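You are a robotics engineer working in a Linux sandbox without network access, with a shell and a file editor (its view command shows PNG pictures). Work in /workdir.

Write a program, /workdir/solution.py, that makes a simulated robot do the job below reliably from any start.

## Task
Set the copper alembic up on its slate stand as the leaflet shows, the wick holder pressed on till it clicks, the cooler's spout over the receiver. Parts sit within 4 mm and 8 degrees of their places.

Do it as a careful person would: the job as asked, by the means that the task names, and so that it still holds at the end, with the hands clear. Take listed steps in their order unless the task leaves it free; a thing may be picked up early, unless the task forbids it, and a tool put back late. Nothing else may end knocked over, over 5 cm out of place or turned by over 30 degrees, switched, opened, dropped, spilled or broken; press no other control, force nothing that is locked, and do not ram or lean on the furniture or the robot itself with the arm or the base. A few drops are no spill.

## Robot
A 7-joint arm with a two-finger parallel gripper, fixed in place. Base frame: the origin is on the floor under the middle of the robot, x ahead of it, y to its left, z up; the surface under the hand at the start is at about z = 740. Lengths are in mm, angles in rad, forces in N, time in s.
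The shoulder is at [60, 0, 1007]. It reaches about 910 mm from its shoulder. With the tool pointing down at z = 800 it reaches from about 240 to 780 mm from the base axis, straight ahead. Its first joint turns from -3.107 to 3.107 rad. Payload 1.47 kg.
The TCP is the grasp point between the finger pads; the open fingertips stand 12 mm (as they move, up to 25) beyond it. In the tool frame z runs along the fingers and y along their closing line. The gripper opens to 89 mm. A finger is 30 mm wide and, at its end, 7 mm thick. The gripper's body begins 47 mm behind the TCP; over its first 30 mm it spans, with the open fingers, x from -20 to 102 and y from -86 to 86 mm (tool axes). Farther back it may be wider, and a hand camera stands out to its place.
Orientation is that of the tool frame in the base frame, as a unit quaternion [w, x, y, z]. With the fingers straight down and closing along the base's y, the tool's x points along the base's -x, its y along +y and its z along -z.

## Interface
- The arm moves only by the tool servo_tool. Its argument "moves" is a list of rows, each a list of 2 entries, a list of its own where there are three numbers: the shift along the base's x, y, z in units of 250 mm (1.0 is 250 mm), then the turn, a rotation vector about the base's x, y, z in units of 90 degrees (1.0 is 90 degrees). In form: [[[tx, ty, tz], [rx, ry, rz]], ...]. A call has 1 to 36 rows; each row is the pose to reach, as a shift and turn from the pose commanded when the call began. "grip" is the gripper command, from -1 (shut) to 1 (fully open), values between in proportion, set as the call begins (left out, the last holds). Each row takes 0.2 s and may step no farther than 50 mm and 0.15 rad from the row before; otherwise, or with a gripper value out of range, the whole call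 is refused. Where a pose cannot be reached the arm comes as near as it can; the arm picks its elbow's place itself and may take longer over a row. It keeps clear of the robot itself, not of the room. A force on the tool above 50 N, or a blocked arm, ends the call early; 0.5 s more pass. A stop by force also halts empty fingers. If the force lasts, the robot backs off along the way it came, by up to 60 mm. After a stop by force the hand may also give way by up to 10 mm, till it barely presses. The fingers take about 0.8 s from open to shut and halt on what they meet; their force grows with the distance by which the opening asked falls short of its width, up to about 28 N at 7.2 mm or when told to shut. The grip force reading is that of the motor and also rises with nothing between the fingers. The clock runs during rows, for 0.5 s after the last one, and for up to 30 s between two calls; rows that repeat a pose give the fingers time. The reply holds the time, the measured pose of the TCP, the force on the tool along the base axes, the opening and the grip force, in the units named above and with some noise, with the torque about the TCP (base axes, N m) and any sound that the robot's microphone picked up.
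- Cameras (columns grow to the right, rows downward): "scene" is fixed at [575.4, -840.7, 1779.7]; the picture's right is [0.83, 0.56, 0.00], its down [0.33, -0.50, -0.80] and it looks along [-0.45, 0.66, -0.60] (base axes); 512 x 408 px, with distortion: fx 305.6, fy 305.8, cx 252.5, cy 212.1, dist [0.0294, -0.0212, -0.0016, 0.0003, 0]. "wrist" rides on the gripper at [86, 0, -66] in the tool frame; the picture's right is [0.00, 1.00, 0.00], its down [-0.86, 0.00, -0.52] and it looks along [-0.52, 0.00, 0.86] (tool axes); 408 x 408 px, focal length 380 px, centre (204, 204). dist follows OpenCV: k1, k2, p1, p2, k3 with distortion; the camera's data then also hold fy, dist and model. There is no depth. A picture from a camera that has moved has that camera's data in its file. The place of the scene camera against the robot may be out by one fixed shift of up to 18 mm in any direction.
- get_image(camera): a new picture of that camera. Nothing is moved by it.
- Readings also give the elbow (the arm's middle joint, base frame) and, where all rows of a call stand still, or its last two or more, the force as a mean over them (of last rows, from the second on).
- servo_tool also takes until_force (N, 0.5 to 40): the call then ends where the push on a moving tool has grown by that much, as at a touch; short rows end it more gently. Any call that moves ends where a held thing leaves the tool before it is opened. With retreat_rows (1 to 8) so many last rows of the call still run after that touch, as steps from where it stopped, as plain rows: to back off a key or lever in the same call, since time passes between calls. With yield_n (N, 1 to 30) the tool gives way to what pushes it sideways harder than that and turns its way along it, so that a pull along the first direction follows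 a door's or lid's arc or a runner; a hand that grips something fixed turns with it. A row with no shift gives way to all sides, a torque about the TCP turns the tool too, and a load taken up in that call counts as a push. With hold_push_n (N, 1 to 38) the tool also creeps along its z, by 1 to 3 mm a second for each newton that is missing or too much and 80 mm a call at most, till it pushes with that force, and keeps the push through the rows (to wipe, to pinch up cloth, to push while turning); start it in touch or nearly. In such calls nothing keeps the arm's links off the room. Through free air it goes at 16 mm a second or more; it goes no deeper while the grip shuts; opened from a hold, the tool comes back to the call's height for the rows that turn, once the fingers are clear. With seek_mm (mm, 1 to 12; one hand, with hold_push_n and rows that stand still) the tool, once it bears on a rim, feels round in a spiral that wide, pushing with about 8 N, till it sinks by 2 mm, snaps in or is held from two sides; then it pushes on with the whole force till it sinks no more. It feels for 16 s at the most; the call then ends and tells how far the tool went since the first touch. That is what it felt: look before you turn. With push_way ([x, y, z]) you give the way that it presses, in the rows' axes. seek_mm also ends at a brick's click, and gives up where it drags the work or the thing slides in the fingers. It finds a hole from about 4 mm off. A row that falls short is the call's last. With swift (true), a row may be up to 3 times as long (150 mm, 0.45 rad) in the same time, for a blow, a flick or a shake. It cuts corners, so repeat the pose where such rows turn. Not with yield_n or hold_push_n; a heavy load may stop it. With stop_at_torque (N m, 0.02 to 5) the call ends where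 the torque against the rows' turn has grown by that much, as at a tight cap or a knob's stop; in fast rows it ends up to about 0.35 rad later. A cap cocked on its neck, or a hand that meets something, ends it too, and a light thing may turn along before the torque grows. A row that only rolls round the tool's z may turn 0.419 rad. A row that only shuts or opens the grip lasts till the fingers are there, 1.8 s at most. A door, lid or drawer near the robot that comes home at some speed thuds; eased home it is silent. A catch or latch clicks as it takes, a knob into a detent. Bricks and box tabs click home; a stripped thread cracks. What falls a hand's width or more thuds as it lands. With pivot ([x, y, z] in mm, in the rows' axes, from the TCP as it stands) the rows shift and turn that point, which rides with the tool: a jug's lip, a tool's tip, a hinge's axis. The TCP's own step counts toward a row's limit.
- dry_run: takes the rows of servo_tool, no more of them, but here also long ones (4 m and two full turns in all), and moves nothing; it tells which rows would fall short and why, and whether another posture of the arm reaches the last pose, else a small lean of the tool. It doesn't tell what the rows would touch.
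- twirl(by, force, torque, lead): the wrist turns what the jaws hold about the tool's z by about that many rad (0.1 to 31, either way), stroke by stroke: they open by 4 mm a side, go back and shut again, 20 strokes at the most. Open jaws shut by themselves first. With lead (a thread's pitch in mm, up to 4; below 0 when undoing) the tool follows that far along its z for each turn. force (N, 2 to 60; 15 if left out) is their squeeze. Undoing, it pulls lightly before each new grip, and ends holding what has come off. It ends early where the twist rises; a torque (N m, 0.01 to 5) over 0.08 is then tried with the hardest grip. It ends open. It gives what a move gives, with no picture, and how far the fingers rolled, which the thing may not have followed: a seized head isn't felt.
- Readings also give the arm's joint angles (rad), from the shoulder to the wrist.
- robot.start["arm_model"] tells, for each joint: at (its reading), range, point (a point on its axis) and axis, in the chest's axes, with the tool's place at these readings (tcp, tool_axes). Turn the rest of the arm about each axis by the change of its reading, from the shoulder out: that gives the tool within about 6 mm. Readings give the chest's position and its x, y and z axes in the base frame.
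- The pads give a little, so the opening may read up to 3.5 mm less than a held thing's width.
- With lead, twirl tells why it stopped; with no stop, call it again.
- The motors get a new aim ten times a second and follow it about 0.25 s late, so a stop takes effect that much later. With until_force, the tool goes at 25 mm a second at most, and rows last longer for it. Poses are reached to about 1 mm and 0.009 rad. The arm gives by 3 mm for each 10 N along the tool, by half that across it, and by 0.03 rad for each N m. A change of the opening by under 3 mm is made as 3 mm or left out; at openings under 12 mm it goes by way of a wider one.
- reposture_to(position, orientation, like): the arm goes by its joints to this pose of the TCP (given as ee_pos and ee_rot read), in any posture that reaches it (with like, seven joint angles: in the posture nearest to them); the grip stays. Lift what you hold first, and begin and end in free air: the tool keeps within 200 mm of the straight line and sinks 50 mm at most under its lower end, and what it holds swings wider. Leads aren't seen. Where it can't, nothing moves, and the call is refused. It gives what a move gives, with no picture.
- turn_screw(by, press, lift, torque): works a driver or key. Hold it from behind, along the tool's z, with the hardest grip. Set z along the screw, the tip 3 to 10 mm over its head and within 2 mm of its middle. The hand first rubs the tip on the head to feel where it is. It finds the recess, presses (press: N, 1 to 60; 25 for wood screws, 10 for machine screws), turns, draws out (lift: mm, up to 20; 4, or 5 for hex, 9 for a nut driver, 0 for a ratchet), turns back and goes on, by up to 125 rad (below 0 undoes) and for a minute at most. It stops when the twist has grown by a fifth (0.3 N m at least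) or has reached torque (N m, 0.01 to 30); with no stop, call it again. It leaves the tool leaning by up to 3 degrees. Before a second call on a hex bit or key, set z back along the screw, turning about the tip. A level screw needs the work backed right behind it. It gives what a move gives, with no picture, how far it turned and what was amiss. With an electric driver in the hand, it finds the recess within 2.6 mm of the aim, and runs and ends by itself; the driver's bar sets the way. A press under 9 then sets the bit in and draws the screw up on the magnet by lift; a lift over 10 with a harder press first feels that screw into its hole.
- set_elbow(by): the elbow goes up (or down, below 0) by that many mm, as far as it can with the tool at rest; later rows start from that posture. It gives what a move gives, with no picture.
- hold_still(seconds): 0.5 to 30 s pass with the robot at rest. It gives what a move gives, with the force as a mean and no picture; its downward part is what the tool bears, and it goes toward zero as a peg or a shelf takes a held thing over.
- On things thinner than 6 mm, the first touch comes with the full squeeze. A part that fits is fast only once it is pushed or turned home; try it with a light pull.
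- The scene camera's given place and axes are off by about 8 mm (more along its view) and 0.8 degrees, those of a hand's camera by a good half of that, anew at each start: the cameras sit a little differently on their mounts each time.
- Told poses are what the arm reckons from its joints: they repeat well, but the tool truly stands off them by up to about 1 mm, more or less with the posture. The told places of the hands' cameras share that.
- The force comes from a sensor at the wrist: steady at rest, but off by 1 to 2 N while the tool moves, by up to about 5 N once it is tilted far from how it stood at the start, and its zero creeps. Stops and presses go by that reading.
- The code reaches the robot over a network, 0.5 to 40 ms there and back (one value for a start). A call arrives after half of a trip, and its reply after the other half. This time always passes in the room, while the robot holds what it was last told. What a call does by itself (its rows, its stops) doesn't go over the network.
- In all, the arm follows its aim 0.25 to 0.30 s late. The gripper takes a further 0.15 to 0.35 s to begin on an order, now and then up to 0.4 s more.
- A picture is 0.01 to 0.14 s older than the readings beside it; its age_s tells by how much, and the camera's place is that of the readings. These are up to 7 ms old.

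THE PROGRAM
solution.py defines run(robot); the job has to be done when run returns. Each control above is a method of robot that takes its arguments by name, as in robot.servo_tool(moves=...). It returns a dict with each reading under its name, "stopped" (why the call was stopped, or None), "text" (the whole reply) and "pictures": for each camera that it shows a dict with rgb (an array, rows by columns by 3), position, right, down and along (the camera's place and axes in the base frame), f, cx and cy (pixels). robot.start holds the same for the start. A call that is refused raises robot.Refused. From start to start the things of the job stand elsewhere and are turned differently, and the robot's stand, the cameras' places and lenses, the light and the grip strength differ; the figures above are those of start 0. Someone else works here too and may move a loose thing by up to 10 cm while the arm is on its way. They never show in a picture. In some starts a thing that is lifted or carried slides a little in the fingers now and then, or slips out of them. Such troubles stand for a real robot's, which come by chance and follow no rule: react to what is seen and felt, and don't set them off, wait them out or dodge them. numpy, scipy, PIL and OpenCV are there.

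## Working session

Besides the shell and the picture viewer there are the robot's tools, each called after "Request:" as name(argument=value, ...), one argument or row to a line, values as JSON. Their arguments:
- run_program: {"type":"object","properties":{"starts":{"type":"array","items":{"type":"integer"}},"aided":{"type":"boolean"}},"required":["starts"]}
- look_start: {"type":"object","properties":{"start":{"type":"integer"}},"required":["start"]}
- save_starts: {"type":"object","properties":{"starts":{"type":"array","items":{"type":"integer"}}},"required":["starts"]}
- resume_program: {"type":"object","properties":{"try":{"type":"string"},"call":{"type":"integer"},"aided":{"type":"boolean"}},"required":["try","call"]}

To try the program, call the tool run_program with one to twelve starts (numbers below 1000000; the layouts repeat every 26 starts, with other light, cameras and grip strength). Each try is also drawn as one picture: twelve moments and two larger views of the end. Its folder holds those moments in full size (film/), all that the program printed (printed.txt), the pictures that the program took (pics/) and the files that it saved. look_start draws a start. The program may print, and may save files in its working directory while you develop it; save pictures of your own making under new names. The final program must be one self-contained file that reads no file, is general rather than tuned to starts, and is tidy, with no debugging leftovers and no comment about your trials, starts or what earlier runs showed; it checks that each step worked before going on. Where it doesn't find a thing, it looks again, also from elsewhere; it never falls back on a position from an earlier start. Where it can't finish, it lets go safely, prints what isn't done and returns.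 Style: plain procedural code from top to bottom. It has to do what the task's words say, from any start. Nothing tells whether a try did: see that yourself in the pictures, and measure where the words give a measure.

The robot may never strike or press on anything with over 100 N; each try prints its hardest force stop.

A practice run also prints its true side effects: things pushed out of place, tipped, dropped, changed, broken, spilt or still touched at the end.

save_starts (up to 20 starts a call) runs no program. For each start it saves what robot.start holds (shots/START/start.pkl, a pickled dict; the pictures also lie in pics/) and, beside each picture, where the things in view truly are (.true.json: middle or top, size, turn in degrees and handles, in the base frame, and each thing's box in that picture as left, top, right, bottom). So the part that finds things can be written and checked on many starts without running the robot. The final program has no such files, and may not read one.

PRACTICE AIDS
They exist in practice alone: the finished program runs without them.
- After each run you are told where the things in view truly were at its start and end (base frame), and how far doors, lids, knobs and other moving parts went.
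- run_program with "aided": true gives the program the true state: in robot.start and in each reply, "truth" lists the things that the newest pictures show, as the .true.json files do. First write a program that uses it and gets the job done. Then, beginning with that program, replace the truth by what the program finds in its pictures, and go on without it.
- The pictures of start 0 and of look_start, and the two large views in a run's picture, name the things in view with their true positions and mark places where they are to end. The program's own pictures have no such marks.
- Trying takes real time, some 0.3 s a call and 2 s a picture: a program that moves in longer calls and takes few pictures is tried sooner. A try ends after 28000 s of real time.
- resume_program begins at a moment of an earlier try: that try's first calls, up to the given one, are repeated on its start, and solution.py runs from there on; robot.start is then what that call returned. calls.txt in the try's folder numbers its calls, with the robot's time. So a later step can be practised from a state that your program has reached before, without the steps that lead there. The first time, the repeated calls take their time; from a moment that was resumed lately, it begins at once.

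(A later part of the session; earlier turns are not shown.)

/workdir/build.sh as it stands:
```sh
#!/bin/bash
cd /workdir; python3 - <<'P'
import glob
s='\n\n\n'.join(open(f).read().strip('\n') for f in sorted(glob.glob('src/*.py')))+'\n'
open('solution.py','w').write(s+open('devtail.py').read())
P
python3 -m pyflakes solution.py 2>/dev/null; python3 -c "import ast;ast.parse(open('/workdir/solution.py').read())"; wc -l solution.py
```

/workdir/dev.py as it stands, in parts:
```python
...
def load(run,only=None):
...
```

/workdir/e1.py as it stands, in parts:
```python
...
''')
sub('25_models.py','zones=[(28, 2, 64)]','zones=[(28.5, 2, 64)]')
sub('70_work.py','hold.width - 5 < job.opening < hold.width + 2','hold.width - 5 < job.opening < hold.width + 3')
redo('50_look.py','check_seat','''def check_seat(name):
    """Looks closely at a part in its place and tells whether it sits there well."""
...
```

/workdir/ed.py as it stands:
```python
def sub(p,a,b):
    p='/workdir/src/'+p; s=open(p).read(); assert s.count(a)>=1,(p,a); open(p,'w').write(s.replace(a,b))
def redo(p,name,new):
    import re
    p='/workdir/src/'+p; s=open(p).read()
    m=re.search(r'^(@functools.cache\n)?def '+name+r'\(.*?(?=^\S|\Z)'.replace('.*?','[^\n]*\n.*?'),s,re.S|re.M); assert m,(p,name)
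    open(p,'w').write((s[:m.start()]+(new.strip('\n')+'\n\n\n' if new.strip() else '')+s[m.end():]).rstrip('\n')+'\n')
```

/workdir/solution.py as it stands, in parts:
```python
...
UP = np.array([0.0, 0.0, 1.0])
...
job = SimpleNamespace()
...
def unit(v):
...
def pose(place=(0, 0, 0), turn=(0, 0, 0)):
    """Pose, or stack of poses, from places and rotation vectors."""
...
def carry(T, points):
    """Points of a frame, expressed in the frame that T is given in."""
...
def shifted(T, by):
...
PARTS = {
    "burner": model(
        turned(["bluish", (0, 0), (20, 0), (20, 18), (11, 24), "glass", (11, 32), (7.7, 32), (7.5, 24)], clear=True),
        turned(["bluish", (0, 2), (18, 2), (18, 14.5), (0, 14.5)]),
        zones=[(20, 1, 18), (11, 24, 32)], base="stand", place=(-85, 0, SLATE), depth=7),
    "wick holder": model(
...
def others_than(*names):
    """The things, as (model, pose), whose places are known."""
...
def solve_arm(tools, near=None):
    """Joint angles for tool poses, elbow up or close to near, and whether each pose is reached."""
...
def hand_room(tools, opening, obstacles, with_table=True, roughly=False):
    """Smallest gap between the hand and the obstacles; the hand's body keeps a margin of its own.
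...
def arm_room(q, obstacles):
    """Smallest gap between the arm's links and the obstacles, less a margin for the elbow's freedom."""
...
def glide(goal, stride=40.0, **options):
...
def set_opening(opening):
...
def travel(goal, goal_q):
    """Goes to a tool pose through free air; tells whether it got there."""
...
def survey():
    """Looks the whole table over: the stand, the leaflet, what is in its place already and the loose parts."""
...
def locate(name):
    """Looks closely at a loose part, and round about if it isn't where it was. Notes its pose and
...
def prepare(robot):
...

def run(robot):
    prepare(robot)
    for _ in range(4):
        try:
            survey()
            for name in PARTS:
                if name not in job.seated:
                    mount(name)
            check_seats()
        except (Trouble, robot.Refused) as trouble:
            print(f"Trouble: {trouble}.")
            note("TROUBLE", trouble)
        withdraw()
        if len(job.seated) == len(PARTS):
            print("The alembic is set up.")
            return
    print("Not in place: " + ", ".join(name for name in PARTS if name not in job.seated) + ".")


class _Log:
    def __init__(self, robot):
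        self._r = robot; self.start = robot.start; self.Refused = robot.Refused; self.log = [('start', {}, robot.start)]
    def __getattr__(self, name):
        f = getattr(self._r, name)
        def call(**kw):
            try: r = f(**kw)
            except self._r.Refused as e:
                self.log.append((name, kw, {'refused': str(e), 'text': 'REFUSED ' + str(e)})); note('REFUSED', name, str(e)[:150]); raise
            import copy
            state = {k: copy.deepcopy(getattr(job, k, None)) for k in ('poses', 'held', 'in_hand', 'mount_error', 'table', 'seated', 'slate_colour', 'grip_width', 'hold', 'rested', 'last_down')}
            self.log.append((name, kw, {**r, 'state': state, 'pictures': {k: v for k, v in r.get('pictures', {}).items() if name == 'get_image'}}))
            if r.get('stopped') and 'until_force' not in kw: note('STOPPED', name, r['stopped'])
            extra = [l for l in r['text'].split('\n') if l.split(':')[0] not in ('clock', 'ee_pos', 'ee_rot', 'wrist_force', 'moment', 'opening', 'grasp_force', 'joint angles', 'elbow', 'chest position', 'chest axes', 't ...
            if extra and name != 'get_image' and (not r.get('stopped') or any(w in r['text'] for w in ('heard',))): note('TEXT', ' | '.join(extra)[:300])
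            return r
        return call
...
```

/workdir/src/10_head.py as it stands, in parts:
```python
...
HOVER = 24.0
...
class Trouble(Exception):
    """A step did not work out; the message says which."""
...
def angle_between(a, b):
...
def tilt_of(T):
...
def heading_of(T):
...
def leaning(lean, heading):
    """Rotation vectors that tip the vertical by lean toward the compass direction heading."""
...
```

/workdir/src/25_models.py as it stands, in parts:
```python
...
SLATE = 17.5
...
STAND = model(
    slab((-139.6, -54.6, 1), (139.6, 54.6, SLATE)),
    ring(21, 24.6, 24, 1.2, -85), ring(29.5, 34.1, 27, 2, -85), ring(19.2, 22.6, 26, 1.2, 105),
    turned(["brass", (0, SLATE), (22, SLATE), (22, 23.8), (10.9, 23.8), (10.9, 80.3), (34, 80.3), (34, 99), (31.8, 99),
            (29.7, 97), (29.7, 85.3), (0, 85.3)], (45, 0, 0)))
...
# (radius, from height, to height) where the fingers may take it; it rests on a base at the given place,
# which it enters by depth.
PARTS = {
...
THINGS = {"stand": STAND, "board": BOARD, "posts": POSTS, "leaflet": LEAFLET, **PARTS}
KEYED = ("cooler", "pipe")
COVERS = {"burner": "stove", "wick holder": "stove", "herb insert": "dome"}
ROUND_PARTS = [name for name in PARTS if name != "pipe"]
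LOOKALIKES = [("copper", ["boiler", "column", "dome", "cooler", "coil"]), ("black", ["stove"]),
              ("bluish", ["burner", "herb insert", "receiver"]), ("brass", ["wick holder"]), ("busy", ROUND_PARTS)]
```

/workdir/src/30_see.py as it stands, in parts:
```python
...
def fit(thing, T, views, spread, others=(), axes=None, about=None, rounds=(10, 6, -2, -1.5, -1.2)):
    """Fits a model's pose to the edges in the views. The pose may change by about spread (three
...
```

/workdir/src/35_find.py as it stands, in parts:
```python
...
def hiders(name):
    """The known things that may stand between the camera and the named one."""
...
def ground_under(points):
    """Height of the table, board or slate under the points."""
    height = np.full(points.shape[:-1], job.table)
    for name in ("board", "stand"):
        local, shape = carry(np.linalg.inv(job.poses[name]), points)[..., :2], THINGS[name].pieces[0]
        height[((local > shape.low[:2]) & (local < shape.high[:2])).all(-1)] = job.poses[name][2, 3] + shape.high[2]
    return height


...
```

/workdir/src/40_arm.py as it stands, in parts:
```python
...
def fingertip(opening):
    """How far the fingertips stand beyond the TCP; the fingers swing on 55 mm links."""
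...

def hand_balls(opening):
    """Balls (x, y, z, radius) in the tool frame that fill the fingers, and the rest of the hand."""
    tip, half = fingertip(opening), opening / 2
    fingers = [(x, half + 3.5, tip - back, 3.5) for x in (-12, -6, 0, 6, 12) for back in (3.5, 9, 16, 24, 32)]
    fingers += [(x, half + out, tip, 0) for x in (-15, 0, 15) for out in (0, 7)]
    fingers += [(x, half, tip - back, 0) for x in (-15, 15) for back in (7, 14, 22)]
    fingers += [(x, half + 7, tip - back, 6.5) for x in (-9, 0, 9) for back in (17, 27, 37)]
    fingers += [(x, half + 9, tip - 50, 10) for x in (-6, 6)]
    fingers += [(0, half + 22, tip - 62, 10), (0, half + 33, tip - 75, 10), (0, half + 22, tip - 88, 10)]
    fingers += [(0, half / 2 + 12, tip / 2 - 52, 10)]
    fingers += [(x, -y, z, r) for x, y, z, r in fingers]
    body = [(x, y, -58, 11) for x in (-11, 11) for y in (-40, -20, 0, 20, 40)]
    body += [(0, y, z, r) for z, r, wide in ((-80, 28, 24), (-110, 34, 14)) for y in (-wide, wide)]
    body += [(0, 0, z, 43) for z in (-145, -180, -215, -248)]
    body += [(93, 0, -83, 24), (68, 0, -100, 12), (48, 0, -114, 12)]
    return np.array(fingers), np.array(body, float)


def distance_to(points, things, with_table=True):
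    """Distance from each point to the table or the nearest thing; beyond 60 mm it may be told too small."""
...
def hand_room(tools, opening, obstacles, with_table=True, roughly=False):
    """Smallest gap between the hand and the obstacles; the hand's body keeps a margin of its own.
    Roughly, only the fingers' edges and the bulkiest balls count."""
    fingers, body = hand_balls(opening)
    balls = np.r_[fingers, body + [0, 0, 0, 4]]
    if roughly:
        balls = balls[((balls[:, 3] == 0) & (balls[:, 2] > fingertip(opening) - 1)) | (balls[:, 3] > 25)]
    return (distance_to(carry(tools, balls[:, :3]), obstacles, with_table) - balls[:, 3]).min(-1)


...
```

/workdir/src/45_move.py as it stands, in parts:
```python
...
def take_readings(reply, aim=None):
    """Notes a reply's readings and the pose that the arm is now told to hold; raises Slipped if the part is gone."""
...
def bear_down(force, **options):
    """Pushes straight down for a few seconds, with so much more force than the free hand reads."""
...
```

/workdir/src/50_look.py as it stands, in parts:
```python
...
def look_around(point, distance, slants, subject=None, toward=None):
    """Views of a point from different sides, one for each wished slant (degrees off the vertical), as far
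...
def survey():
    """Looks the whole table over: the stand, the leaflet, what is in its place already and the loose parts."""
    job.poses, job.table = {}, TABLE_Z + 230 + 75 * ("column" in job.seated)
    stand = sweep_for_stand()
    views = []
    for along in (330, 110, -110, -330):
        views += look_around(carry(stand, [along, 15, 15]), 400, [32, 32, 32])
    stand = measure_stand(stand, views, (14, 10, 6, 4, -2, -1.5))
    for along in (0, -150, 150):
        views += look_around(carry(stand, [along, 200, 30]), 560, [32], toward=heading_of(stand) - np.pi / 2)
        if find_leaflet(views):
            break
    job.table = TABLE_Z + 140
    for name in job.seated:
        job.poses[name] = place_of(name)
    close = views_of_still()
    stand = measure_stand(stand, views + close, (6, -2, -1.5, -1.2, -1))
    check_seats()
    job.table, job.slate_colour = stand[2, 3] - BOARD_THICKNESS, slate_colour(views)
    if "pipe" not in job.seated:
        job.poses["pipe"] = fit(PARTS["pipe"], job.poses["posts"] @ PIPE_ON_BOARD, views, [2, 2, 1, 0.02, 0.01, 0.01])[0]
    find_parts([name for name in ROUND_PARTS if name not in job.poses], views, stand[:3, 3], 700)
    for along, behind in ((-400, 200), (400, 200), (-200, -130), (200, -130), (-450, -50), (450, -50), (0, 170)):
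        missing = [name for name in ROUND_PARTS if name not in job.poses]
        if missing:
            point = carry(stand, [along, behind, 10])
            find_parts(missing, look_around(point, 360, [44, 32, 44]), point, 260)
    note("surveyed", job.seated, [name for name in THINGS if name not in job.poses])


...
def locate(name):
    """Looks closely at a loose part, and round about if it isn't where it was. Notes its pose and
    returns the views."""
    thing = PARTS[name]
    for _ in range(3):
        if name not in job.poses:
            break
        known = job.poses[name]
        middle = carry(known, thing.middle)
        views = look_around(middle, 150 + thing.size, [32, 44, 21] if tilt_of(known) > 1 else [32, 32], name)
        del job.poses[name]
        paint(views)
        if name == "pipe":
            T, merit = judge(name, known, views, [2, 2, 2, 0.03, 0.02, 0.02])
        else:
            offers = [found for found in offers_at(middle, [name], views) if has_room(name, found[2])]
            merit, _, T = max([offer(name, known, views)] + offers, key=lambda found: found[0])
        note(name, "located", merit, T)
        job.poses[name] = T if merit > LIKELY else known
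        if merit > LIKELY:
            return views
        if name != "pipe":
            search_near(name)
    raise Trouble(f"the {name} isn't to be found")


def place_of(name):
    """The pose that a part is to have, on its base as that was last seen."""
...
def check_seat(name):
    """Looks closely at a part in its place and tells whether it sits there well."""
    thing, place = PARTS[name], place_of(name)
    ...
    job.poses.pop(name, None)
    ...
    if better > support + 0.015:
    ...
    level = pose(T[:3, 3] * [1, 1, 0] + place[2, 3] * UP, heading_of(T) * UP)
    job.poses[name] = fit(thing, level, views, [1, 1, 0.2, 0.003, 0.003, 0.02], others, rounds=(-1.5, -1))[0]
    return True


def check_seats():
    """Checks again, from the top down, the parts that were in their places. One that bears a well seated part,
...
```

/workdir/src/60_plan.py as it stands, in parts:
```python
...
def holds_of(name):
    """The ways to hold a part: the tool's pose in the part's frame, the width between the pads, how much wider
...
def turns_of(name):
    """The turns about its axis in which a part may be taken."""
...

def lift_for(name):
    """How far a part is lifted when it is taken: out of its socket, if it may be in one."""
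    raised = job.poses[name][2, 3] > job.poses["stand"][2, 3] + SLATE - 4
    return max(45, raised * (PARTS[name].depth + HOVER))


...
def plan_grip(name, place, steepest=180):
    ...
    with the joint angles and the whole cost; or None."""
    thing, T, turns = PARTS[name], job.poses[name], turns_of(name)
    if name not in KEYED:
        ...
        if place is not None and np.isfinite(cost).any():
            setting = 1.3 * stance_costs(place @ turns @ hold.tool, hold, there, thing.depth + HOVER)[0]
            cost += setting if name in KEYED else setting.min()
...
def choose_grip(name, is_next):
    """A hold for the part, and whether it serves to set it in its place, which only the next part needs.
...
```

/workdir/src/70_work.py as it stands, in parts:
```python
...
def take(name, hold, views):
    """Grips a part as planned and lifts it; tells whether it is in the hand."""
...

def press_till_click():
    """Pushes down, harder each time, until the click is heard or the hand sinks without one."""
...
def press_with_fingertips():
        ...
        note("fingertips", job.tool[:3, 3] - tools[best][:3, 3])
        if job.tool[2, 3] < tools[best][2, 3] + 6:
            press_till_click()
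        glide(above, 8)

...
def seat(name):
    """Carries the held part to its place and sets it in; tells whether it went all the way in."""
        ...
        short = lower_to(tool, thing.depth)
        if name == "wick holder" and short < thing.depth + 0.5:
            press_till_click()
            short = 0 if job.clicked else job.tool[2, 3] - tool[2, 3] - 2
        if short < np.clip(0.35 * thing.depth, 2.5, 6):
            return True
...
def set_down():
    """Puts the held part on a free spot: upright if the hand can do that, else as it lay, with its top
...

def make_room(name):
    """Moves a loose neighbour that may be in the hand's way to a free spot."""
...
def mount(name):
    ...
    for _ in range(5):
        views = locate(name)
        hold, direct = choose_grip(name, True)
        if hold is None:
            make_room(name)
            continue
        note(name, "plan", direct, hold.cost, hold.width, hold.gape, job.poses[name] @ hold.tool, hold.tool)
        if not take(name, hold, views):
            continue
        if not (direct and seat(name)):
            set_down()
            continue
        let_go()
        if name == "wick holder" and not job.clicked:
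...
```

```bash
cd /workdir && ./build.sh && python3 - <<'EOF'
s=open('solution.py').read()
probe='''
def run(robot):
    prepare(robot)
    survey()
    locate("coil")
    top = carry(job.poses["coil"], [0, 0, 104.1])
    out = unit((top - job.shoulder) * [1, 1, 0])
    for roll in (0, 45, 90):
        row = []
        for back in (55, 70, 80, 90, 100, 115, 130, 150, 175, 205, 240):
            best = None
            for turn in (0, 20, -20, 40, -40, 60, -60, 80, -80):
                z = pose(turn=np.radians(turn) * UP)[:3, :3] @ out
                T = np.eye(4); T[:3, :3] = np.c_[UP, np.cross(z, UP), z]
                T = T @ pose(turn=np.radians(roll) * UP)
                T[:3, 3] = top + back * z + 100 * UP
                q, ok = solve_arm(np.stack([T, shifted(T, -80 * UP)]))
                if ok.all() and hand_room(shifted(T, -80 * UP)[None], 40, others_than("coil"))[0] > 10 and arm_room(q, others_than("coil")).min() > 0:
                    best = T, q[0]; break
            if best is None or not travel(*best):
                row.append((back, None)); continue
            if abs(job.opening - 40) > 3: set_opening(40)
            reply = glide(shifted(best[0], -85 * UP), 3, until_force=4)
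            got = job.tool[2, 3] - top[2]
            model = hand_room(job.tool[None], 40, [(PARTS["coil"], job.poses["coil"])], False)[0]
            row.append((back, round(got, 1), round(model, 1), "" if reply["stopped"] else "free"))
            glide(best[0], 20)
        print(roll, " ".join(str(tuple(map(str, r))).replace("'", "") for r in row))
'''
i=s.index('\n\nclass _Log')
open('solution.py','w').write(s[:i]+probe+s[i:])
EOF
```

```text
1856 solution.py
```

Request:
run_program(
  starts=[2],
  aided=true,
)

```text
start 2: the program ran to its end; ended at 329 s after 147 calls; force stops 0; side effects: none; picture: runs/017_start2/film.png
truly, at the start (base frame, mm): glass spirit burner middle [278.0, 340.0, 768.0], turned 150.0 degrees; slotted iron stove middle [226.0, 446.0, 784.0], turned -45.0 degrees; round copper boiler middle [172.0, 534.0, 793.0], turned -144.0 degrees; copper herb column middle [340.0, 565.0, 781.0], turned 114.0 degrees; packed herb insert middle [428.0, 601.0, 771.0], turned -102.0 degrees; copper onion dome middle [276.0, 667.0, 785.0], turned -145.0 degrees; blue banded receiver middle [720.0, 362.0, 758.0], turned -44.0 degrees; spouted copper cooler middle [420.0, 212.0, 789.0], turned 28.0 degrees; copper cooling coil middle [611.0, 101.0, 804.0], turned -59.0 degrees; swan neck pipe middle [509.0, 446.0, 817.0], turned -45.0 degrees; brass wick holder middle [571.0, 224.0, 763.0], turned 153.0 degrees; slate alembic stand middle [438.0, 382.0, 801.0], turned -45.0 degrees; alembic parts board middle [431.0, 375.0, 789.0], turned -45.0 degrees
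truly, at the end (base frame, mm): glass spirit burner middle [279.0, 339.0, 768.0], turned 150.0 degrees; slotted iron stove middle [226.0, 446.0, 784.0], turned -45.0 degrees; round copper boiler middle [172.0, 534.0, 793.0], turned -144.0 degrees; copper herb column middle [340.0, 565.0, 781.0], turned 114.0 degrees; packed herb insert middle [428.0, 601.0, 771.0], turned -102.0 degrees; copper onion dome middle [276.0, 667.0, 785.0], turned -145.0 degrees; blue banded receiver middle [720.0, 362.0, 758.0], turned -44.0 degrees; spouted copper cooler middle [420.0, 212.0, 789.0], turned 28.0 degrees; copper cooling coil middle [614.0, 103.0, 804.0], turned -63.0 degrees; swan neck pipe middle [509.0, 446.0, 817.0], turned -45.0 degrees; alembic leaflet middle [747.0, 554.0, 873.0], turned -51.0 degrees; slate alembic stand middle [438.0, 382.0, 801.0], turned -45.0 degrees; alembic parts board middle [431.0, 375.0, 789.0], turned -45.0 degrees
0 (55, 21.8, -4.0, ) (70, 24.4, -1.6, ) (80, 54.2, 19.0, ) (90, 54.6, 15.4, ) (100, 54.6, 13.3, ) (115, 54.3, 8.5, ) (130, 34.6, -10.9, ) (150, 36.6, -9.5, ) (175, 36.0, -9.5, ) (205, 45.9, -8.0, ) (240, 47.1, -8.5, )
45 (55, 35.3, -3.3, ) (70, 39.5, -6.3, ) (80, 40.4, -6.4, ) (90, 40.9, -4.9, ) (100, 41.7, -5.5, ) (115, 41.1, -5.9, ) (130, 41.4, -4.8, ) (150, 39.2, -7.0, ) (175, 36.9, -9.0, ) (205, 46.6, -8.0, ) (240, 46.7, -8.5, )
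90 (55, 69.5, 6.5, ) (70, 61.5, 4.7, ) (80, 54.8, -1.0, ) (90, 50.0, -5.9, ) (100, 49.8, -2.9, ) (115, 48.7, -3.0, ) (130, 47.3, -2.1, ) (150, 43.7, -3.9, ) (175, 36.6, -9.0, ) (205, 36.2, -10.5, ) (240, 46.2, -8.5, )
```

```bash
cd /workdir && ./build.sh && python3 - <<'EOF'
s=open('solution.py').read()
probe='''
def run(robot):
    prepare(robot)
    survey()
    plans = [(90, op, [(b, 0) for b in (0, 14, 28, 42, 56)]) for op in (12, 40, 76)]
    plans += [(0, 40, [(100, y) for y in (-36, -26, -16, 16, 26, 36)] + [(30, 30), (45, 45), (62, 50)])]
    plans += [(180, 40, [(b, 0) for b in (40, 54, 68, 84, 100, 116, 132, 150)] + [(85, y) for y in (-45, -30, 30, 45)])]
    for roll, opening, spots in plans:
        locate("coil")
        top = carry(job.poses["coil"], [0, 0, 104.1])
        out = unit((top - job.shoulder) * [1, 1, 0])
        row, high = [], 100 + 50 * (roll == 180)
        for back, y in spots:
            best = None
            for turn in (0, 20, -20, 40, -40, 60, -60, 80, -80):
                z = pose(turn=np.radians(turn) * UP)[:3, :3] @ out
                T = np.eye(4); T[:3, :3] = np.c_[UP, np.cross(z, UP), z]
                T = T @ pose(turn=np.radians(roll) * UP)
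                T[:3, 3] = top + back * z + high * UP - y * T[:3, 1]
                low = shifted(T, (5 + 25 * (roll == 180) - high) * UP)
                q, ok = solve_arm(np.stack([T, low]))
                if ok.all() and hand_room(low[None], 40, others_than("coil"))[0] > 3 and arm_room(q, others_than("coil")).min() > 0:
                    best = T, q[0]; break
            if best is None or not travel(*best):
                row.append((back, y, None)); continue
            if abs(job.opening - opening) > 3: set_opening(opening)
            reply = glide(low, 3.6, until_force=3.5)
            got = job.tool[2, 3] - top[2]
            row.append((back, y, round(got, 1), "" if reply["stopped"] else "free"))
            glide(best[0], 20)
        print(roll, opening, " ".join(str(tuple(map(str, r))).replace("'", "") for r in row))
'''
i=s.index('\n\nclass _Log')
open('solution.py','w').write(s[:i]+probe+s[i:])
EOF
```

```text
1856 solution.py
```

Request:
run_program(
  starts=[2],
  aided=true,
)

```text
start 2: the program ran to its end; ended at 451 s after 215 calls; force stops 1, the hardest at 50 N; side effects: none; picture: runs/018_start2/film.png
truly, at the start (base frame, mm): glass spirit burner middle [278.0, 340.0, 768.0], turned 150.0 degrees; slotted iron stove middle [226.0, 446.0, 784.0], turned -45.0 degrees; round copper boiler middle [172.0, 534.0, 793.0], turned -144.0 degrees; copper herb column middle [340.0, 565.0, 781.0], turned 114.0 degrees; packed herb insert middle [428.0, 601.0, 771.0], turned -102.0 degrees; copper onion dome middle [276.0, 667.0, 785.0], turned -145.0 degrees; blue banded receiver middle [720.0, 362.0, 758.0], turned -44.0 degrees; spouted copper cooler middle [420.0, 212.0, 789.0], turned 28.0 degrees; copper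 cooling coil middle [611.0, 101.0, 804.0], turned -59.0 degrees; swan neck pipe middle [509.0, 446.0, 817.0], turned -45.0 degrees; brass wick holder middle [571.0, 224.0, 763.0], turned 153.0 degrees; slate alembic stand middle [438.0, 382.0, 801.0], turned -45.0 degrees; alembic parts board middle [431.0, 375.0, 789.0], turned -45.0 degrees
truly, at the end (base frame, mm): glass spirit burner middle [278.0, 340.0, 768.0], turned 150.0 degrees; slotted iron stove middle [226.0, 446.0, 784.0], turned -45.0 degrees; round copper boiler middle [172.0, 534.0, 793.0], turned -144.0 degrees; copper herb column middle [340.0, 565.0, 781.0], turned 114.0 degrees; packed herb insert middle [428.0, 601.0, 771.0], turned -102.0 degrees; copper onion dome middle [276.0, 667.0, 785.0], turned -145.0 degrees; blue banded receiver middle [720.0, 362.0, 758.0], turned -44.0 degrees; spouted copper cooler middle [420.0, 212.0, 789.0], turned 28.0 degrees; copper cooling coil middle [611.0, 101.0, 804.0], turned -60.0 degrees; swan neck pipe middle [509.0, 446.0, 817.0], turned -45.0 degrees
90 12 (0, 0, 20.6, ) (14, 0, 27.7, ) (28, 0, 36.0, ) (42, 0, 58.3, ) (56, 0, 56.5, )
90 40 (0, 0, 34.7, ) (14, 0, 40.7, ) (28, 0, 49.9, ) (42, 0, 70.3, ) (56, 0, 70.3, )
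90 76 (0, 0, 52.2, ) (14, 0, 52.0, ) (28, 0, 65.1, ) (42, 0, 76.3, ) (56, 0, 82.6, )
0 40 (100, -36, 26.3, ) (100, -26, 29.4, ) (100, -16, 54.9, ) (100, 16, 56.2, ) (100, 26, 29.9, ) (100, 36, 27.2, ) (30, 30, 14.1, ) (45, 45, 18.1, ) (62, 50, 21.3, )
180 40 (40, 0, 52.0, ) (54, 0, 60.5, ) (68, 0, 102.6, ) (84, 0, 108.3, ) (100, 0, 69.6, ) (116, 0, 39.7, ) (132, 0, 38.4, ) (150, 0, 37.1, ) (85, -45, 29.8, free) (85, -30, 64.3, ) (85, 30, 64.7, ) (85, 45, 29.5, free)
```

```bash
cd /workdir && python3 - <<'EOF'
import glob,re,collections
d=collections.defaultdict(list)
for f in glob.glob('runs/01[5-6]*/notes.txt'):
    for l in open(f):
        m=re.match(r'\d+ \d+s (.*) checked ([\d.]+) ',l)
        if m: d[m[1]].append(float(m[2]))
for k,v in d.items(): print(k,sorted(v))
EOF
cat t1.py; cat testfind.py | head -40
```

```text
burner [0.22, 0.3, 0.3, 0.31, 0.31, 0.32, 0.33, 0.33, 0.34, 0.34, 0.34, 0.35, 0.36, 0.36]
wick holder [0.18, 0.24, 0.29, 0.41, 0.42, 0.43, 0.44, 0.44, 0.46, 0.47, 0.48]
stove [0.33, 0.35, 0.36, 0.36, 0.37, 0.37, 0.38, 0.39, 0.4, 0.4]
boiler [0.4, 0.4, 0.4, 0.43, 0.44, 0.46, 0.47, 0.49]
column [0.39, 0.39, 0.39, 0.4, 0.41, 0.42, 0.42, 0.44]
herb insert [0.39, 0.4, 0.41, 0.43, 0.45]
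dome [0.41, 0.41, 0.41, 0.42, 0.43, 0.43, 0.46]
receiver [0.33, 0.34, 0.35, 0.35, 0.35, 0.36, 0.36, 0.38, 0.38, 0.42]
cooler [0.41, 0.41, 0.41, 0.42, 0.43, 0.44, 0.44]
coil [0.39, 0.4, 0.4, 0.41, 0.41, 0.43, 0.43]
pipe [0.34, 0.34, 0.35, 0.36, 0.36, 0.36, 0.38, 0.41, 0.41, 0.42]
exec(open('/workdir/dev.py').read())
GT=pickle.load(open('v/gt.pkl','rb'))
for run in GT:
    if run.split('start')[1] not in sys.argv[1:]: continue
    V,T,g=setup(run); S=g['stand']; me=job.mount_error; job.mount_error=np.eye(4)
    print(run)
    job.mount_error=me; W=[v for v in V if v.name in('survey','sweep')]; t=time.time()
    _f=find_slab
    def find_slab(*a):
        r=_f(*a); print('  contrast',round(r[1],2),end=''); return r
    find_leaflet(W); find_slab=_f; X=job.poses['leaflet']; print('  leaflet',(np.linalg.inv(g['leaflet'])@X)[:3,3],np.degrees(turn_between(X,g['leaflet']))[2].round(1),round(time.time()-t,1))
    for n in PARTS: job.poses[n]=g[n]
    for n in PARTS:
        t=time.time(); P=place_of(n); h,d=choose_grip(n)
        if h is None: print('  ',n,'NO GRIP')
        elif tilt_of(g[n])>5 or not d or time.time()-t>4: print('  %12s tilt %3d'%(n,tilt_of(g[n])),d,'cost %.1f'%h.cost,'w',h.width,h.gape,'pick lean %d'%(180-tilt_of(g[n]@h.tool)),'slant %d'%(180-tilt_of(h.tool)),'%.1fs'%(time.time()-t))
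        job.poses[n]=P
exec(open('/workdir/dev.py').read())
GT=pickle.load(open('v/gt.pkl','rb'))
_o=offers_at; LOG=[]
def offers_at(spot,names,views):
    r=_o(spot,names,views); LOG.extend(r); return r
for run,g in GT.items():
    if sys.argv[1:] and run.split('start')[1] not in sys.argv[1:]: continue
    V,T=load(run); job.mount_error=g['me']; remask(V); S=g['stand']; job.table=S[2,3]-12
    job.poses={'stand':S,'board':S,'posts':S,'pipe':g['pipe'],'leaflet':g['leaflet']}
    W=[v for v in V if v.name in('sweep','survey')]
    P=carry(S,np.stack(combinations(np.arange(-130,131,10),[-45,45],[SLATE]),1))
    job.slate_colour=np.median(np.concatenate([sample(v.rgb,project(v,P)[0])[sample(v.open,project(v,P)[0])>0] for v in V if v.name=='stand']),0)
    t=time.time(); LOG.clear(); find_parts([n for n in PARTS if n!='pipe'],W,S[:3,3],700); print(run,round(time.time()-t,1),'s',len(LOG),'fits')
    for n,m in PARTS.items():
        if n=='pipe' or (n=='herb insert' and '21' in run): continue
        err=lambda X:(np.linalg.norm(carry(X,m.middle)-carry(g[n],m.middle)),np.degrees(angle_between(X[:3,2],g[n][:3,2])))
        good=[round(me,2) for me,k,X in LOG if k==n and err(X)[0]<5 and err(X)[1]<10]
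        bad=sorted([(round(me,2),*np.round(err(X)).tolist()) for me,k,X in LOG if k==n and not(err(X)[0]<5 and err(X)[1]<10)])[-2:]
        X=job.poses.get(n)
        if X is None or err(X)[0]>4 or err(X)[1]>6 or max(good,default=0)<.75 or (bad and bad[-1][0]>max(good)-.08): print('   %12s'%n,'tilt %3d'%tilt_of(g[n]),'MISSING' if X is None else np.round(err(X),1),'good',float(max(good,default=0)),'bad',[[float(x) for x in b] for b in bad], '' if n!='cooler' or X is None else np.degrees(angle_between(X[:3,0],g[n][:3,0])).round())
```

```bash
cd /workdir && cat > e2.py <<'EOF'
from ed import *
redo('40_arm.py','hand_balls','''def hand_balls(opening):
    """Balls (x, y, z, radius) in the tool frame that fill the fingers, and the rest of the hand."""
    tip, half = fingertip(opening), opening / 2
    fingers = [(x, half + 3.5, tip - back, 3.5) for x in (-12, -6, 0, 6, 12) for back in (3.5, 9, 16, 24, 32)]
    fingers += [(x, half + out, tip, 0) for x in (-15, 0, 15) for out in (0, 7)]
    fingers += [(x, half, tip - back, 0) for x in (-15, 15) for back in (7, 14, 22)]
    fingers += [(x, half + 7.5, tip - back, 7) for x in (-8, 0, 8) for back in (18, 28, 38)]
    links = [(half + 15, 52), (half + 24, 64), (min(half + 41, 75), 77), (min(half + 31, 60), 90), (half / 2 + 10, 64)]
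    fingers += [(x, y, tip - back, 10) for x in (-6, 6) for y, back in links]
    fingers += [(x, -y, z, r) for x, y, z, r in fingers]
    body = [(x, y, -58, 11) for x in (-11, 11) for y in (-40, -20, 0, 20, 40)]
    body += [(0, y, z, r) for z, r, wide in ((-85, 30, 20), (-115, 36, 12)) for y in (-wide, wide)]
    body += [(0, 0, z, r) for z, r in ((-145, 42), (-180, 42), (-215, 46), (-248, 46))]
    body += [(x, y, z, 13) for x, z in ((40, -60), (50, -75), (52, -88), (36, -98)) for y in (-14, 14)]
    body += [(-44, y, z, 11) for y in (-6, 6) for z in (-88, -108)]
    body += [(91, 0, -78, 20)]
    return np.array(fingers), np.array(body, float)
''')
sub('40_arm.py','body + [0, 0, 0, 4]','body + [0, 0, 0, 3]')
sub('25_models.py','''# which it enters by depth.''','''# which it enters by depth.''')
sub('25_models.py','''COVERS = {"burner": "stove", "wick holder": "stove", "herb insert": "dome"}
''','''COVERS = {"burner": "stove", "wick holder": "stove", "herb insert": "dome"}
SHUTS_IN = {"stove": 48.5, "dome": 25}
''')
sub('60_plan.py','''def lift_for(name):''','''def rise_for(name):
    """How far above its place a part is well clear of its socket and of what it shuts in."""
    return SHUTS_IN.get(name, PARTS[name].depth) + HOVER


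def lift_for(name):''')
sub('60_plan.py','raised * (PARTS[name].depth + HOVER)','raised * rise_for(name)')
sub('60_plan.py','there, thing.depth + HOVER)','there, rise_for(name))')
sub('60_plan.py','''    thing, T, turns = PARTS[name], job.poses[name], turns_of(name)''','''    T, turns = job.poses[name], turns_of(name)''')
sub('70_work.py','''    thing = PARTS[name]
    rise = thing.depth + HOVER
''','''    thing, rise = PARTS[name], rise_for(name)
''')
redo('70_work.py','press_till_click','''def press_till_click(pushes):
    """Pushes down with each force in turn, until the click is heard or the hand sinks too far without one."""
    start = job.tool
    for push in pushes:
        if job.clicked or job.tool[2, 3] < start[2, 3] - 8:
            break
        bear_down(push, yield_n=0.1 * push)
        note("pressed", push, job.tool[:3, 3] - start[:3, 3], job.force)
''')
sub('70_work.py','''        if job.tool[2, 3] < tools[best][2, 3] + 6:
            press_till_click()
''','''        if job.tool[2, 3] < tools[best][2, 3] + 10:
            press_till_click((10, 16, 22, 28, 33, 38, 38))
''')
sub('70_work.py','''        if name == "wick holder" and short < thing.depth + 0.5:
            press_till_click()
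            short = 0 if job.clicked else job.tool[2, 3] - tool[2, 3] - 2
''','''        if name == "wick holder" and short < thing.depth + 1:
            press_till_click((10, 15, 20, 20))
            return True
''')
redo('50_look.py','check_seat','''def fit_at(name, place, views):
    """A part's pose and edge support, fitted from its place and from poses raised and cocked there."""
    thing, others = PARTS[name], hiders(name)
    spread = np.array([2, 2, 3.5, 0.05, 0.05, 0.08 * (name in KEYED)])
    best = fit(thing, place, views, spread / 3, others, axes=place[:3, :3], rounds=(4, -2, -1.5, -1.2))
    leans = leaning(np.r_[0, 0, [min(6 / thing.size, 0.35)] * 6], np.arange(8) * np.pi / 3)
    raised = min(thing.depth, 12) * np.r_[0, 1, [0.6] * 6]
    for start in place @ pose(raised[:, None] * UP, leans):
        found = fit(thing, start, views, spread, others, axes=place[:3, :3])
        if found[1] > best[1] + 0.015:
            best = found
    return best


def sits_well(name, views):
    """Tells whether the views show a part well in its place; notes its pose if they show it thereabouts."""
    place = place_of(name)
    job.poses.pop(name, None)
    T, support = fit_at(name, place, views)
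    off = carry(np.linalg.inv(place), T[:3, 3])
    turned = np.degrees(angle_between(T[:3, 0], place[:3, 0])) if name in KEYED else 0
    note(name, "checked", support, off, tilt_of(T), turned)
    if support < 0.25:
        return False
    if np.hypot(*off[:2]) > 3.2 or abs(off[2]) > 2.5 or tilt_of(T) > 5 or turned > 7:
        job.poses[name] = T
        return False
    level = pose(T[:3, 3] * [1, 1, 0] + place[2, 3] * UP, heading_of(T) * UP)
    job.poses[name] = fit(PARTS[name], level, views, [1, 1, 0.2, 0.003, 0.003, 0.02], hiders(name), rounds=(-1.5, -1))[0]
    return True


def check_seat(name):
    """Looks closely at a part's place and tells whether the part sits there well."""
    top = carry(place_of(name), PARTS[name].middle * (1 if name == "pipe" else 1.6))
    return sits_well(name, look_around(top, 150 + PARTS[name].size, [32, 44], name))
''')
EOF
python3 e2.py && ./build.sh && cat > t2.py <<'EOF'
exec(open('/workdir/dev.py').read())
note=lambda *a:print(*a)
import re
for run in sys.argv[1:]:
  N=[(int(l.split()[0]),re.match(r'\d+ \d+s (.*) checked',l)[1]) for l in open(f'runs/{run}/notes.txt') if ' checked ' in l][:5]
  V,T=load(run,lambda i:any(c-8<i<=c for c,_ in N))
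  for c,n in N:
    s=job.log[c][2]['state']; job.poses=dict(s['poses']); job.mount_error=s['mount_error']; W=[v for v in V if v.call<=c][-2:]
    t=time.time(); r=sits_well(n,W)
    if n=='stove': sits_well('wick holder',W)
    print('   ',r,round(time.time()-t,1))
EOF
OMP_NUM_THREADS=1 python3 t2.py 016_start2 016_start14 016_start5 | cut -c1-110
```

```text
1877 solution.py
burner checked 0.34132811427116394 [0.35 0.11 0.76] 0.2661453906519691 0
    True 0.4
wick holder checked 0.4016595482826233 [-1.37  1.04  4.71] 21.512085519945146 0
    False 0.3
burner checked 0.2992906868457794 [0.15 0.35 1.31] 0.21411073302629935 0
    True 0.3
burner checked 0.29800719022750854 [0.02 0.5  0.75] 0.2054017678905162 0
    True 0.3
burner checked 0.3087484836578369 [0.21 0.65 0.91] 0.21533879979645926 0
    True 0.3
burner checked 0.3292544484138489 [-0.09  0.49  1.1 ] 0.2335721005573337 0
    True 0.4
wick holder checked 0.41907089948654175 [0.11 0.58 0.24] 0.1693499264996956 0
    True 0.3
stove checked 0.36468788981437683 [ 0.49 -0.62  0.65] 0.7128872267616652 0
wick holder checked 0.18300305306911469 [ 1.42 -0.23 -0.49] 19.92714346728426 0
    True 0.7
boiler checked 0.4022632837295532 [0.57 0.39 0.64] 0.9575967497909872 0
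    True 0.5
column checked 0.39104440808296204 [ 0.14 -0.09  0.83] 0.5874959895846736 0
    True 0.4
burner checked 0.32670801877975464 [-0.34  0.26  1.23] 0.3218642970298999 0
    True 0.4
wick holder checked 0.43067094683647156 [-0.17  0.13  0.56] 0.11352629377659659 0
    True 0.3
stove checked 0.3695172071456909 [-0.08 -0.43  1.11] 0.4674032656504179 0
wick holder checked 0.47484084963798523 [-0.13 -0.04  0.31] 0.02762459307645083 0
    True 0.7
boiler checked 0.40476441383361816 [0.73 0.07 1.3 ] 0.6151067475753038 0
    True 0.5
column checked 0.3930366039276123 [0.78 0.42 0.15] 0.2177545474859704 0
    True 0.5
```

```bash
cd /workdir && cat > e3.py <<'EOF'
from ed import *
sub('50_look.py','''def sits_well(name, views):
    """Tells whether the views show a part well in its place; notes its pose if they show it thereabouts."""
    place = place_of(name)
''','''def check_seat(name):
    """Looks closely and tells whether a part sits well in its place; notes its pose if it is thereabouts."""
    thing, place = PARTS[name], place_of(name)
    views = look_around(carry(place, thing.middle * (1 if name == "pipe" else 1.6)), 150 + thing.size, [32, 44], name)
''')
s=open('src/50_look.py').read()
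i=s.rindex('def check_seat(name)'); j=s.index('def check_seats')
s=s[:i]+s[j:]
s=s.replace('job.poses[name] = fit(PARTS[name], level, views,','job.poses[name] = fit(thing, level, views,')
open('src/50_look.py','w').write(s)
sub('50_look.py','''    for along, behind in ((-400, 200),''','''    due = next((name for name in PARTS if name not in job.seated), None)
    if due and due not in job.poses and check_seat(due):
        job.seated.append(due)
    for along, behind in ((-400, 200),''')
sub('70_work.py','''        if not (direct and seat(name)):
            set_down()
            continue
''','''        if not direct:
            set_down()
            continue
        if not seat(name):
            raise Trouble(f"the {name} didn't go into its place")
''')
sub('70_work.py','''        views = locate(name)
        hold, direct = choose_grip(name, True)
        if hold is None:
            make_room(name)
            continue
''','''        if make_room(name, place_of(name), 5):
            continue
        views = locate(name)
        hold, direct = choose_grip(name, True)
        if hold is None:
            if not make_room(name, job.poses[name], 70):
                raise Trouble(f"the hand has no room to take the {name}")
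            continue
''')
redo('70_work.py','make_room','''def make_room(name, T, room):
    """Moves away one loose part that leaves less than so much room round the named part at the pose;
    tells whether it did."""
    dots = carry(T, PARTS[name].dots)
    loose = [other for other in ROUND_PARTS if other in job.poses and other not in job.seated + [name]]
    gaps = [distance_to(dots, [(PARTS[other], job.poses[other])], False).min() for other in loose]
    for gap, other in sorted(zip(gaps, loose)):
        if gap > room:
            break
        views = locate(other)
        hold = choose_grip(other, False)[0]
        note(name, "needs room from", other, gap, bool(hold))
        if hold and take(other, hold, views):
            set_down()
            return True
    return False
''')
sub('35_find.py','''    """Height of the table, board or slate under the points."""
    height = np.full(points.shape[:-1], job.table)
    for name in ("board", "stand"):
        local, shape = carry(np.linalg.inv(job.poses[name]), points)[..., :2], THINGS[name].pieces[0]
        height[((local > shape.low[:2]) & (local < shape.high[:2])).all(-1)] = job.poses[name][2, 3] + shape.high[2]
    return height
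''','''    """Height of the table, the board, the slate or its rings under the points."""
    height = np.full(points.shape[:-1], job.table)
    for name in ("board", "stand"):
        local, shape = carry(np.linalg.inv(job.poses[name]), points)[..., :2], THINGS[name].pieces[0]
        height[((local > shape.low[:2]) & (local < shape.high[:2])).all(-1)] = job.poses[name][2, 3] + shape.high[2]
    on_slate = height > job.poses["stand"][2, 3] + 1
    for shape in STAND.pieces[1:4]:
        radius, (outer, top) = np.linalg.norm(local[on_slate] - shape.at[:2], axis=-1), shape.corners.max(0)
        height[on_slate] += (top - SLATE) * ((radius > shape.corners[0, 0]) & (radius < outer))
    return height
''')
EOF
python3 e3.py && ./build.sh && sed -n '/^def survey/,/^def search_near/p' src/50_look.py && cat > t4.py <<'EOF'
# t4.py run... : plan every part's grip from the state after the first survey
exec(open('/workdir/dev.py').read())
note=lambda *a:None
for run in sys.argv[1:]:
    V,T=load(run,lambda i:False)
    c=int(next(l for l in open(f'runs/{run}/notes.txt') if 'surveyed' in l).split()[0])
    s=job.log[c+1][2]['state']; job.poses=dict(s['poses']); job.table=s['table']; job.held=None; job.seated=[]; print(run,end=': ')
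    for n in PARTS:
        t=time.time(); P=place_of(n); h,d=choose_grip(n,True); g=job.poses[n]
        if h is None: print(n,'NO GRIP',end='; ')
        else: print(n[-6:],('t%d '%tilt_of(g) if tilt_of(g)>5 else '')+('' if d else 'REGRIP ')+'%.1f'%h.cost,'s%d'%(180-tilt_of(h.tool)),end='; ')
        job.poses[n]=P; job.seated.append(n)
    print()
EOF
OMP_NUM_THREADS=1 python3 t4.py 016_start2 016_start1 016_start21 016_start8 015_start25
```

```text
1885 solution.py
def survey():
    """Looks the whole table over: the stand, the leaflet, what is in its place already and the loose parts."""
    job.poses, job.table = {}, TABLE_Z + 230 + 75 * ("column" in job.seated)
    stand = sweep_for_stand()
    views = []
    for along in (330, 110, -110, -330):
        views += look_around(carry(stand, [along, 15, 15]), 400, [32, 32, 32])
    stand = measure_stand(stand, views, (14, 10, 6, 4, -2, -1.5))
    for along in (0, -150, 150):
        views += look_around(carry(stand, [along, 200, 30]), 560, [32], toward=heading_of(stand) - np.pi / 2)
        if find_leaflet(views):
            break
    job.table = TABLE_Z + 140
    for name in job.seated:
        job.poses[name] = place_of(name)
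    close = views_of_still()
    stand = measure_stand(stand, views + close, (6, -2, -1.5, -1.2, -1))
    check_seats()
    job.table, job.slate_colour = stand[2, 3] - BOARD_THICKNESS, slate_colour(views)
    if "pipe" not in job.seated:
        job.poses["pipe"] = fit(PARTS["pipe"], job.poses["posts"] @ PIPE_ON_BOARD, views, [2, 2, 1, 0.02, 0.01, 0.01])[0]
    find_parts([name for name in ROUND_PARTS if name not in job.poses], views, stand[:3, 3], 700)
    due = next((name for name in PARTS if name not in job.seated), None)
    if due and due not in job.poses and check_seat(due):
        job.seated.append(due)
    for along, behind in ((-400, 200), (400, 200), (-200, -130), (200, -130), (-450, -50), (450, -50), (0, 170)):
        missing = [name for name in ROUND_PARTS if name not in job.poses]
        if missing:
            point = carry(stand, [along, behind, 10])
            find_parts(missing, look_around(point, 360, [44, 32, 44]), point, 260)
    note("surveyed", job.seated, [name for name in THINGS if name not in job.poses])


def search_near(name):
016_start2: burner 1.0 s0; holder 2.3 s11; stove 0.0 s0; boiler 0.1 s0; column 0.0 s0; insert t34 3.7 s45; dome 0.4 s0; ceiver t90 REGRIP 0.1 s101; cooler 0.0 s0; coil 0.0 s0; pipe 0.1 s0; 
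016_start1: burner 1.0 s0; holder 2.3 s11; stove 0.0 s0; boiler 0.1 s0; column 0.0 s0; insert 0.8 s0; dome t118 REGRIP 2.1 s123; ceiver 0.6 s11; cooler 0.2 s11; coil 0.1 s0; pipe 0.1 s0; 
016_start21: burner 1.0 s0; wick holder NO GRIP; stove t17 0.3 s11; boiler 0.1 s0; column 0.0 s0; insert t29 2.7 s33; dome 0.4 s0; ceiver 0.6 s11; cooler 0.0 s0; coil 0.3 s11; pipe 0.1 s0; 
016_start8: burner 1.0 s0; holder t91 5.6 s33; stove 0.0 s0; boiler 0.1 s0; column 0.0 s0; insert 0.8 s0; dome 0.4 s0; ceiver 0.6 s11; cooler 0.0 s0; coil t92 REGRIP 4.0 s56; pipe 0.1 s0; 
015_start25: burner 1.0 s0; holder 2.3 s11; stove 0.0 s0; boiler 0.1 s0; column 0.0 s0; insert 0.8 s0; dome 0.4 s0; ceiver 0.6 s11; cooler 0.2 s11; coil 0.0 s0; pipe 0.1 s0; 
```

```bash
cd /workdir && cat > t3.py <<'EOF'
exec(open('/workdir/dev.py').read())
V,T=load('016_start21',lambda i:False)
s=job.log[104][2]['state']; job.poses=dict(s['poses']); job.table=s['table']
take_readings(job.log[104][2]); t0=job.tool
f,b=hand_balls(38.8); balls=np.r_[f,b]
for d in (0,-14,-30,-55):
    t=t0@pose(d*UP); out=[]
    for n in ('pipe','posts','board'):
        g=distance_to(carry(t,balls[:,:3]),[(THINGS[n],job.poses[n])],False)-balls[:,3]; out.append((n,round(float(g.min()),1),balls[g.argmin()].round().tolist()))
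    print(d,out[:3])
P=carry(np.linalg.inv(t0)@job.poses['pipe'],PARTS['pipe'].pieces[0].centres[:50:6]); print(P.round().tolist())
take_readings(job.log[87][2]); t0=job.tool
g=distance_to(carry(t0,balls[:,:3]),[(THINGS['pipe'],job.poses['pipe'])],False)-balls[:,3]; print('at touch',g.min())
for h in holds_of('wick holder'):
    if h.gape==17 and h.tool[0,0]<0: print(round(180-tilt_of(h.tool)),round(h.cost,1),end='; ')
EOF
OMP_NUM_THREADS=1 python3 t3.py
```

```text
0 [('pipe', 0.5, [-44.0, 6.0, -88.0, 11.0]), ('posts', 20.4, [-44.0, -6.0, -88.0, 11.0]), ('board', 4.6, [-12.0, 23.0, 20.0, 4.0])]
-14 [('pipe', -0.3, [-44.0, -6.0, -88.0, 11.0]), ('posts', 28.2, [-11.0, -40.0, -58.0, 11.0]), ('board', 9.6, [-15.0, 26.0, 24.0, 0.0])]
-30 [('pipe', 6.7, [-44.0, -6.0, -88.0, 11.0]), ('posts', 32.5, [-6.0, -34.0, -28.0, 10.0]), ('board', 24.8, [-15.0, 26.0, 24.0, 0.0])]
-55 [('pipe', 28.2, [-44.0, -6.0, -88.0, 11.0]), ('posts', 34.6, [-8.0, -27.0, 6.0, 7.0]), ('board', 49.5, [-15.0, 26.0, 24.0, 0.0])]
[[-60.0, -38.0, -73.0], [-61.0, -38.0, -85.0], [-61.0, -35.0, -97.0], [-61.0, -24.0, -102.0], [-60.0, -12.0, -102.0], [-59.0, -1.0, -100.0], [-58.0, 10.0, -94.0], [-58.0, 20.0, -88.0], [-57.0, 31.0, -82.0]]
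at touch -4.114032939717478
0 1.1; 0 0.7; 0 0.6; 0 0.6; 0 0.6; 0 1.2; 0 0.8; 0 0.7; 0 0.7; 0 0.7; 0 1.2; 0 0.8; 0 0.7; 0 0.7; 0 0.7; 0 1.3; 0 0.9; 0 0.8; 0 0.8; 0 0.8; 0 1.3; 0 0.9; 0 0.8; 0 0.8; 0 0.8; 11 1.1; 11 0.7; 11 0.6; 11 0.6; 11 0.6; 11 1.2; 11 0.8; 11 0.7; 11 0.7; 11 0.7; 11 1.2; 11 0.8; 11 0.7; 11 0.7; 11 0.7; 11 1.3; 11 0.9; 11 0.8; 11 0.8; 11 0.8; 11 1.3; 11 0.9; 11 0.8; 11 0.8; 11 0.8; 23 1.1; 23 0.7; 23 0.6; 23 0.6; 23 0.6; 23 1.2; 23 0.8; 23 0.7; 23 0.7; 23 0.7; 23 1.2; 23 0.8; 23 0.7; 23 0.7; 23 0.7; 23 1.3; 23 0.9; 23 0.8; 23 0.8; 23 0.8; 23 1.3; 23 0.9; 23 0.8; 23 0.8; 23 0.8; 34 1.2; 34 0.7; 34 0.6; 34 0.6; 34 0.6; 34 1.3; 34 0.8; 34 0.7; 34 0.7; 34 0.7; 34 1.3; 34 0.8; 34 0.7; 34 0.7; 34 0.7; 34 1.4; 34 0.9; 34 0.8; 34 0.8; 34 0.8; 34 1.4; 34 0.9; 34 0.8; 34 0.8; 34 0.8; 45 1.3; 45 0.8; 45 0.6; 45 0.6; 45 0.6; 45 1.4; 45 0.9; 45 0.7; 45 0.7; 45 0.7; 45 1.4; 45 0.9; 45 0.7; 45 0.7; 45 0.7; 45 1.6; 45 1.1; 45 0.8; 45 0.8; 45 0.8; 45 1.5; 45 1.0; 45 0.8; 45 0.8; 45 0.8; 56 1.4; 56 0.9; 56 0.6; 56 0.6; 56 0.6; 56 1.5; 56 1.0; 56 0.7; 56 0.7; 56 0.7; 56 1.5; 56 1.0; 56 0.7; 56 0.7; 56 0.7; 56 1.2; 56 0.8; 56 0.8; 56 0.8; 56 1.6; 56 1.1; 56 0.8; 56 0.8; 56 0.8; 68 1.5; 68 0.9; 68 0.6; 68 0.6; 68 0.6; 68 1.6; 68 1.0; 68 0.7; 68 0.7; 68 0.7; 68 1.6; 68 1.0; 68 0.7; 68 0.7; 68 0.7; 68 1.3; 68 0.8; 68 0.8; 68 0.8; 68 1.7; 68 1.1; 68 0.8; 68 0.8; 68 0.8; 79 1.6; 79 1.0; 79 0.6; 79 0.6; 79 0.6; 79 1.7; 79 1.1; 79 0.7; 79 0.7; 79 0.7; 79 1.7; 79 1.1; 79 0.7; 79 0.7; 79 0.7; 79 1.3; 79 0.8; 79 0.8; 79 0.8; 79 1.8; 79 1.2; 79 0.8; 79 0.8; 79 0.8; 90 1.1; 90 0.6; 90 0.6; 90 0.6; 90 1.2; 90 0.7; 90 0.7; 90 0.7; 90 1.2; 90 0.7; 90 0.7; 90 0.7; 90 1.3; 90 0.8; 90 0.8; 90 0.8; 90 1.3; 90 0.8; 90 0.8; 90 0.8; 101 1.6; 101 1.0; 101 0.6; 101 0.6; 101 0.6; 101 1.7; 101 1.1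; 101 0.7; 101 0.7; 101 0.7; 101 1.7; 101 1.1; 101 0.7; 101 0.7; 101 0.7; 101 1.8; 101 1.2; 101 0.8; 101 0.8; 101 0.8; 101 1.3; 101 0.8; 101 0.8; 101 0.8; 112 1.5; 112 0.9; 112 0.6; 112 0.6; 112 0.6; 112 1.6; 112 1.0; 112 0.7; 112 0.7; 112 0.7; 112 1.6; 112 1.0; 112 0.7; 112 0.7; 112 0.7; 112 1.7; 112 1.1; 112 0.8; 112 0.8; 112 0.8; 112 1.3; 112 0.8; 112 0.8; 112 0.8; 124 1.4; 124 0.9; 124 0.6; 124 0.6; 124 0.6; 124 1.5; 124 1.0; 124 0.7; 124 0.7; 124 0.7; 124 1.5; 124 1.0; 124 0.7; 124 0.7; 124 0.7; 124 1.6; 124 1.1; 124 0.8; 124 0.8; 124 0.8; 124 1.2; 124 0.8; 124 0.8; 124 0.8; 135 1.3; 135 0.8; 135 0.6; 135 0.6; 135 0.6; 135 1.4; 135 0.9; 135 0.7; 135 0.7; 135 0.7; 135 1.4; 135 0.9; 135 0.7; 135 0.7; 135 0.7; 135 1.5; 135 1.0; 135 0.8; 135 0.8; 135 0.8; 135 1.6; 135 1.1; 135 0.8; 135 0.8; 135 0.8; 
```

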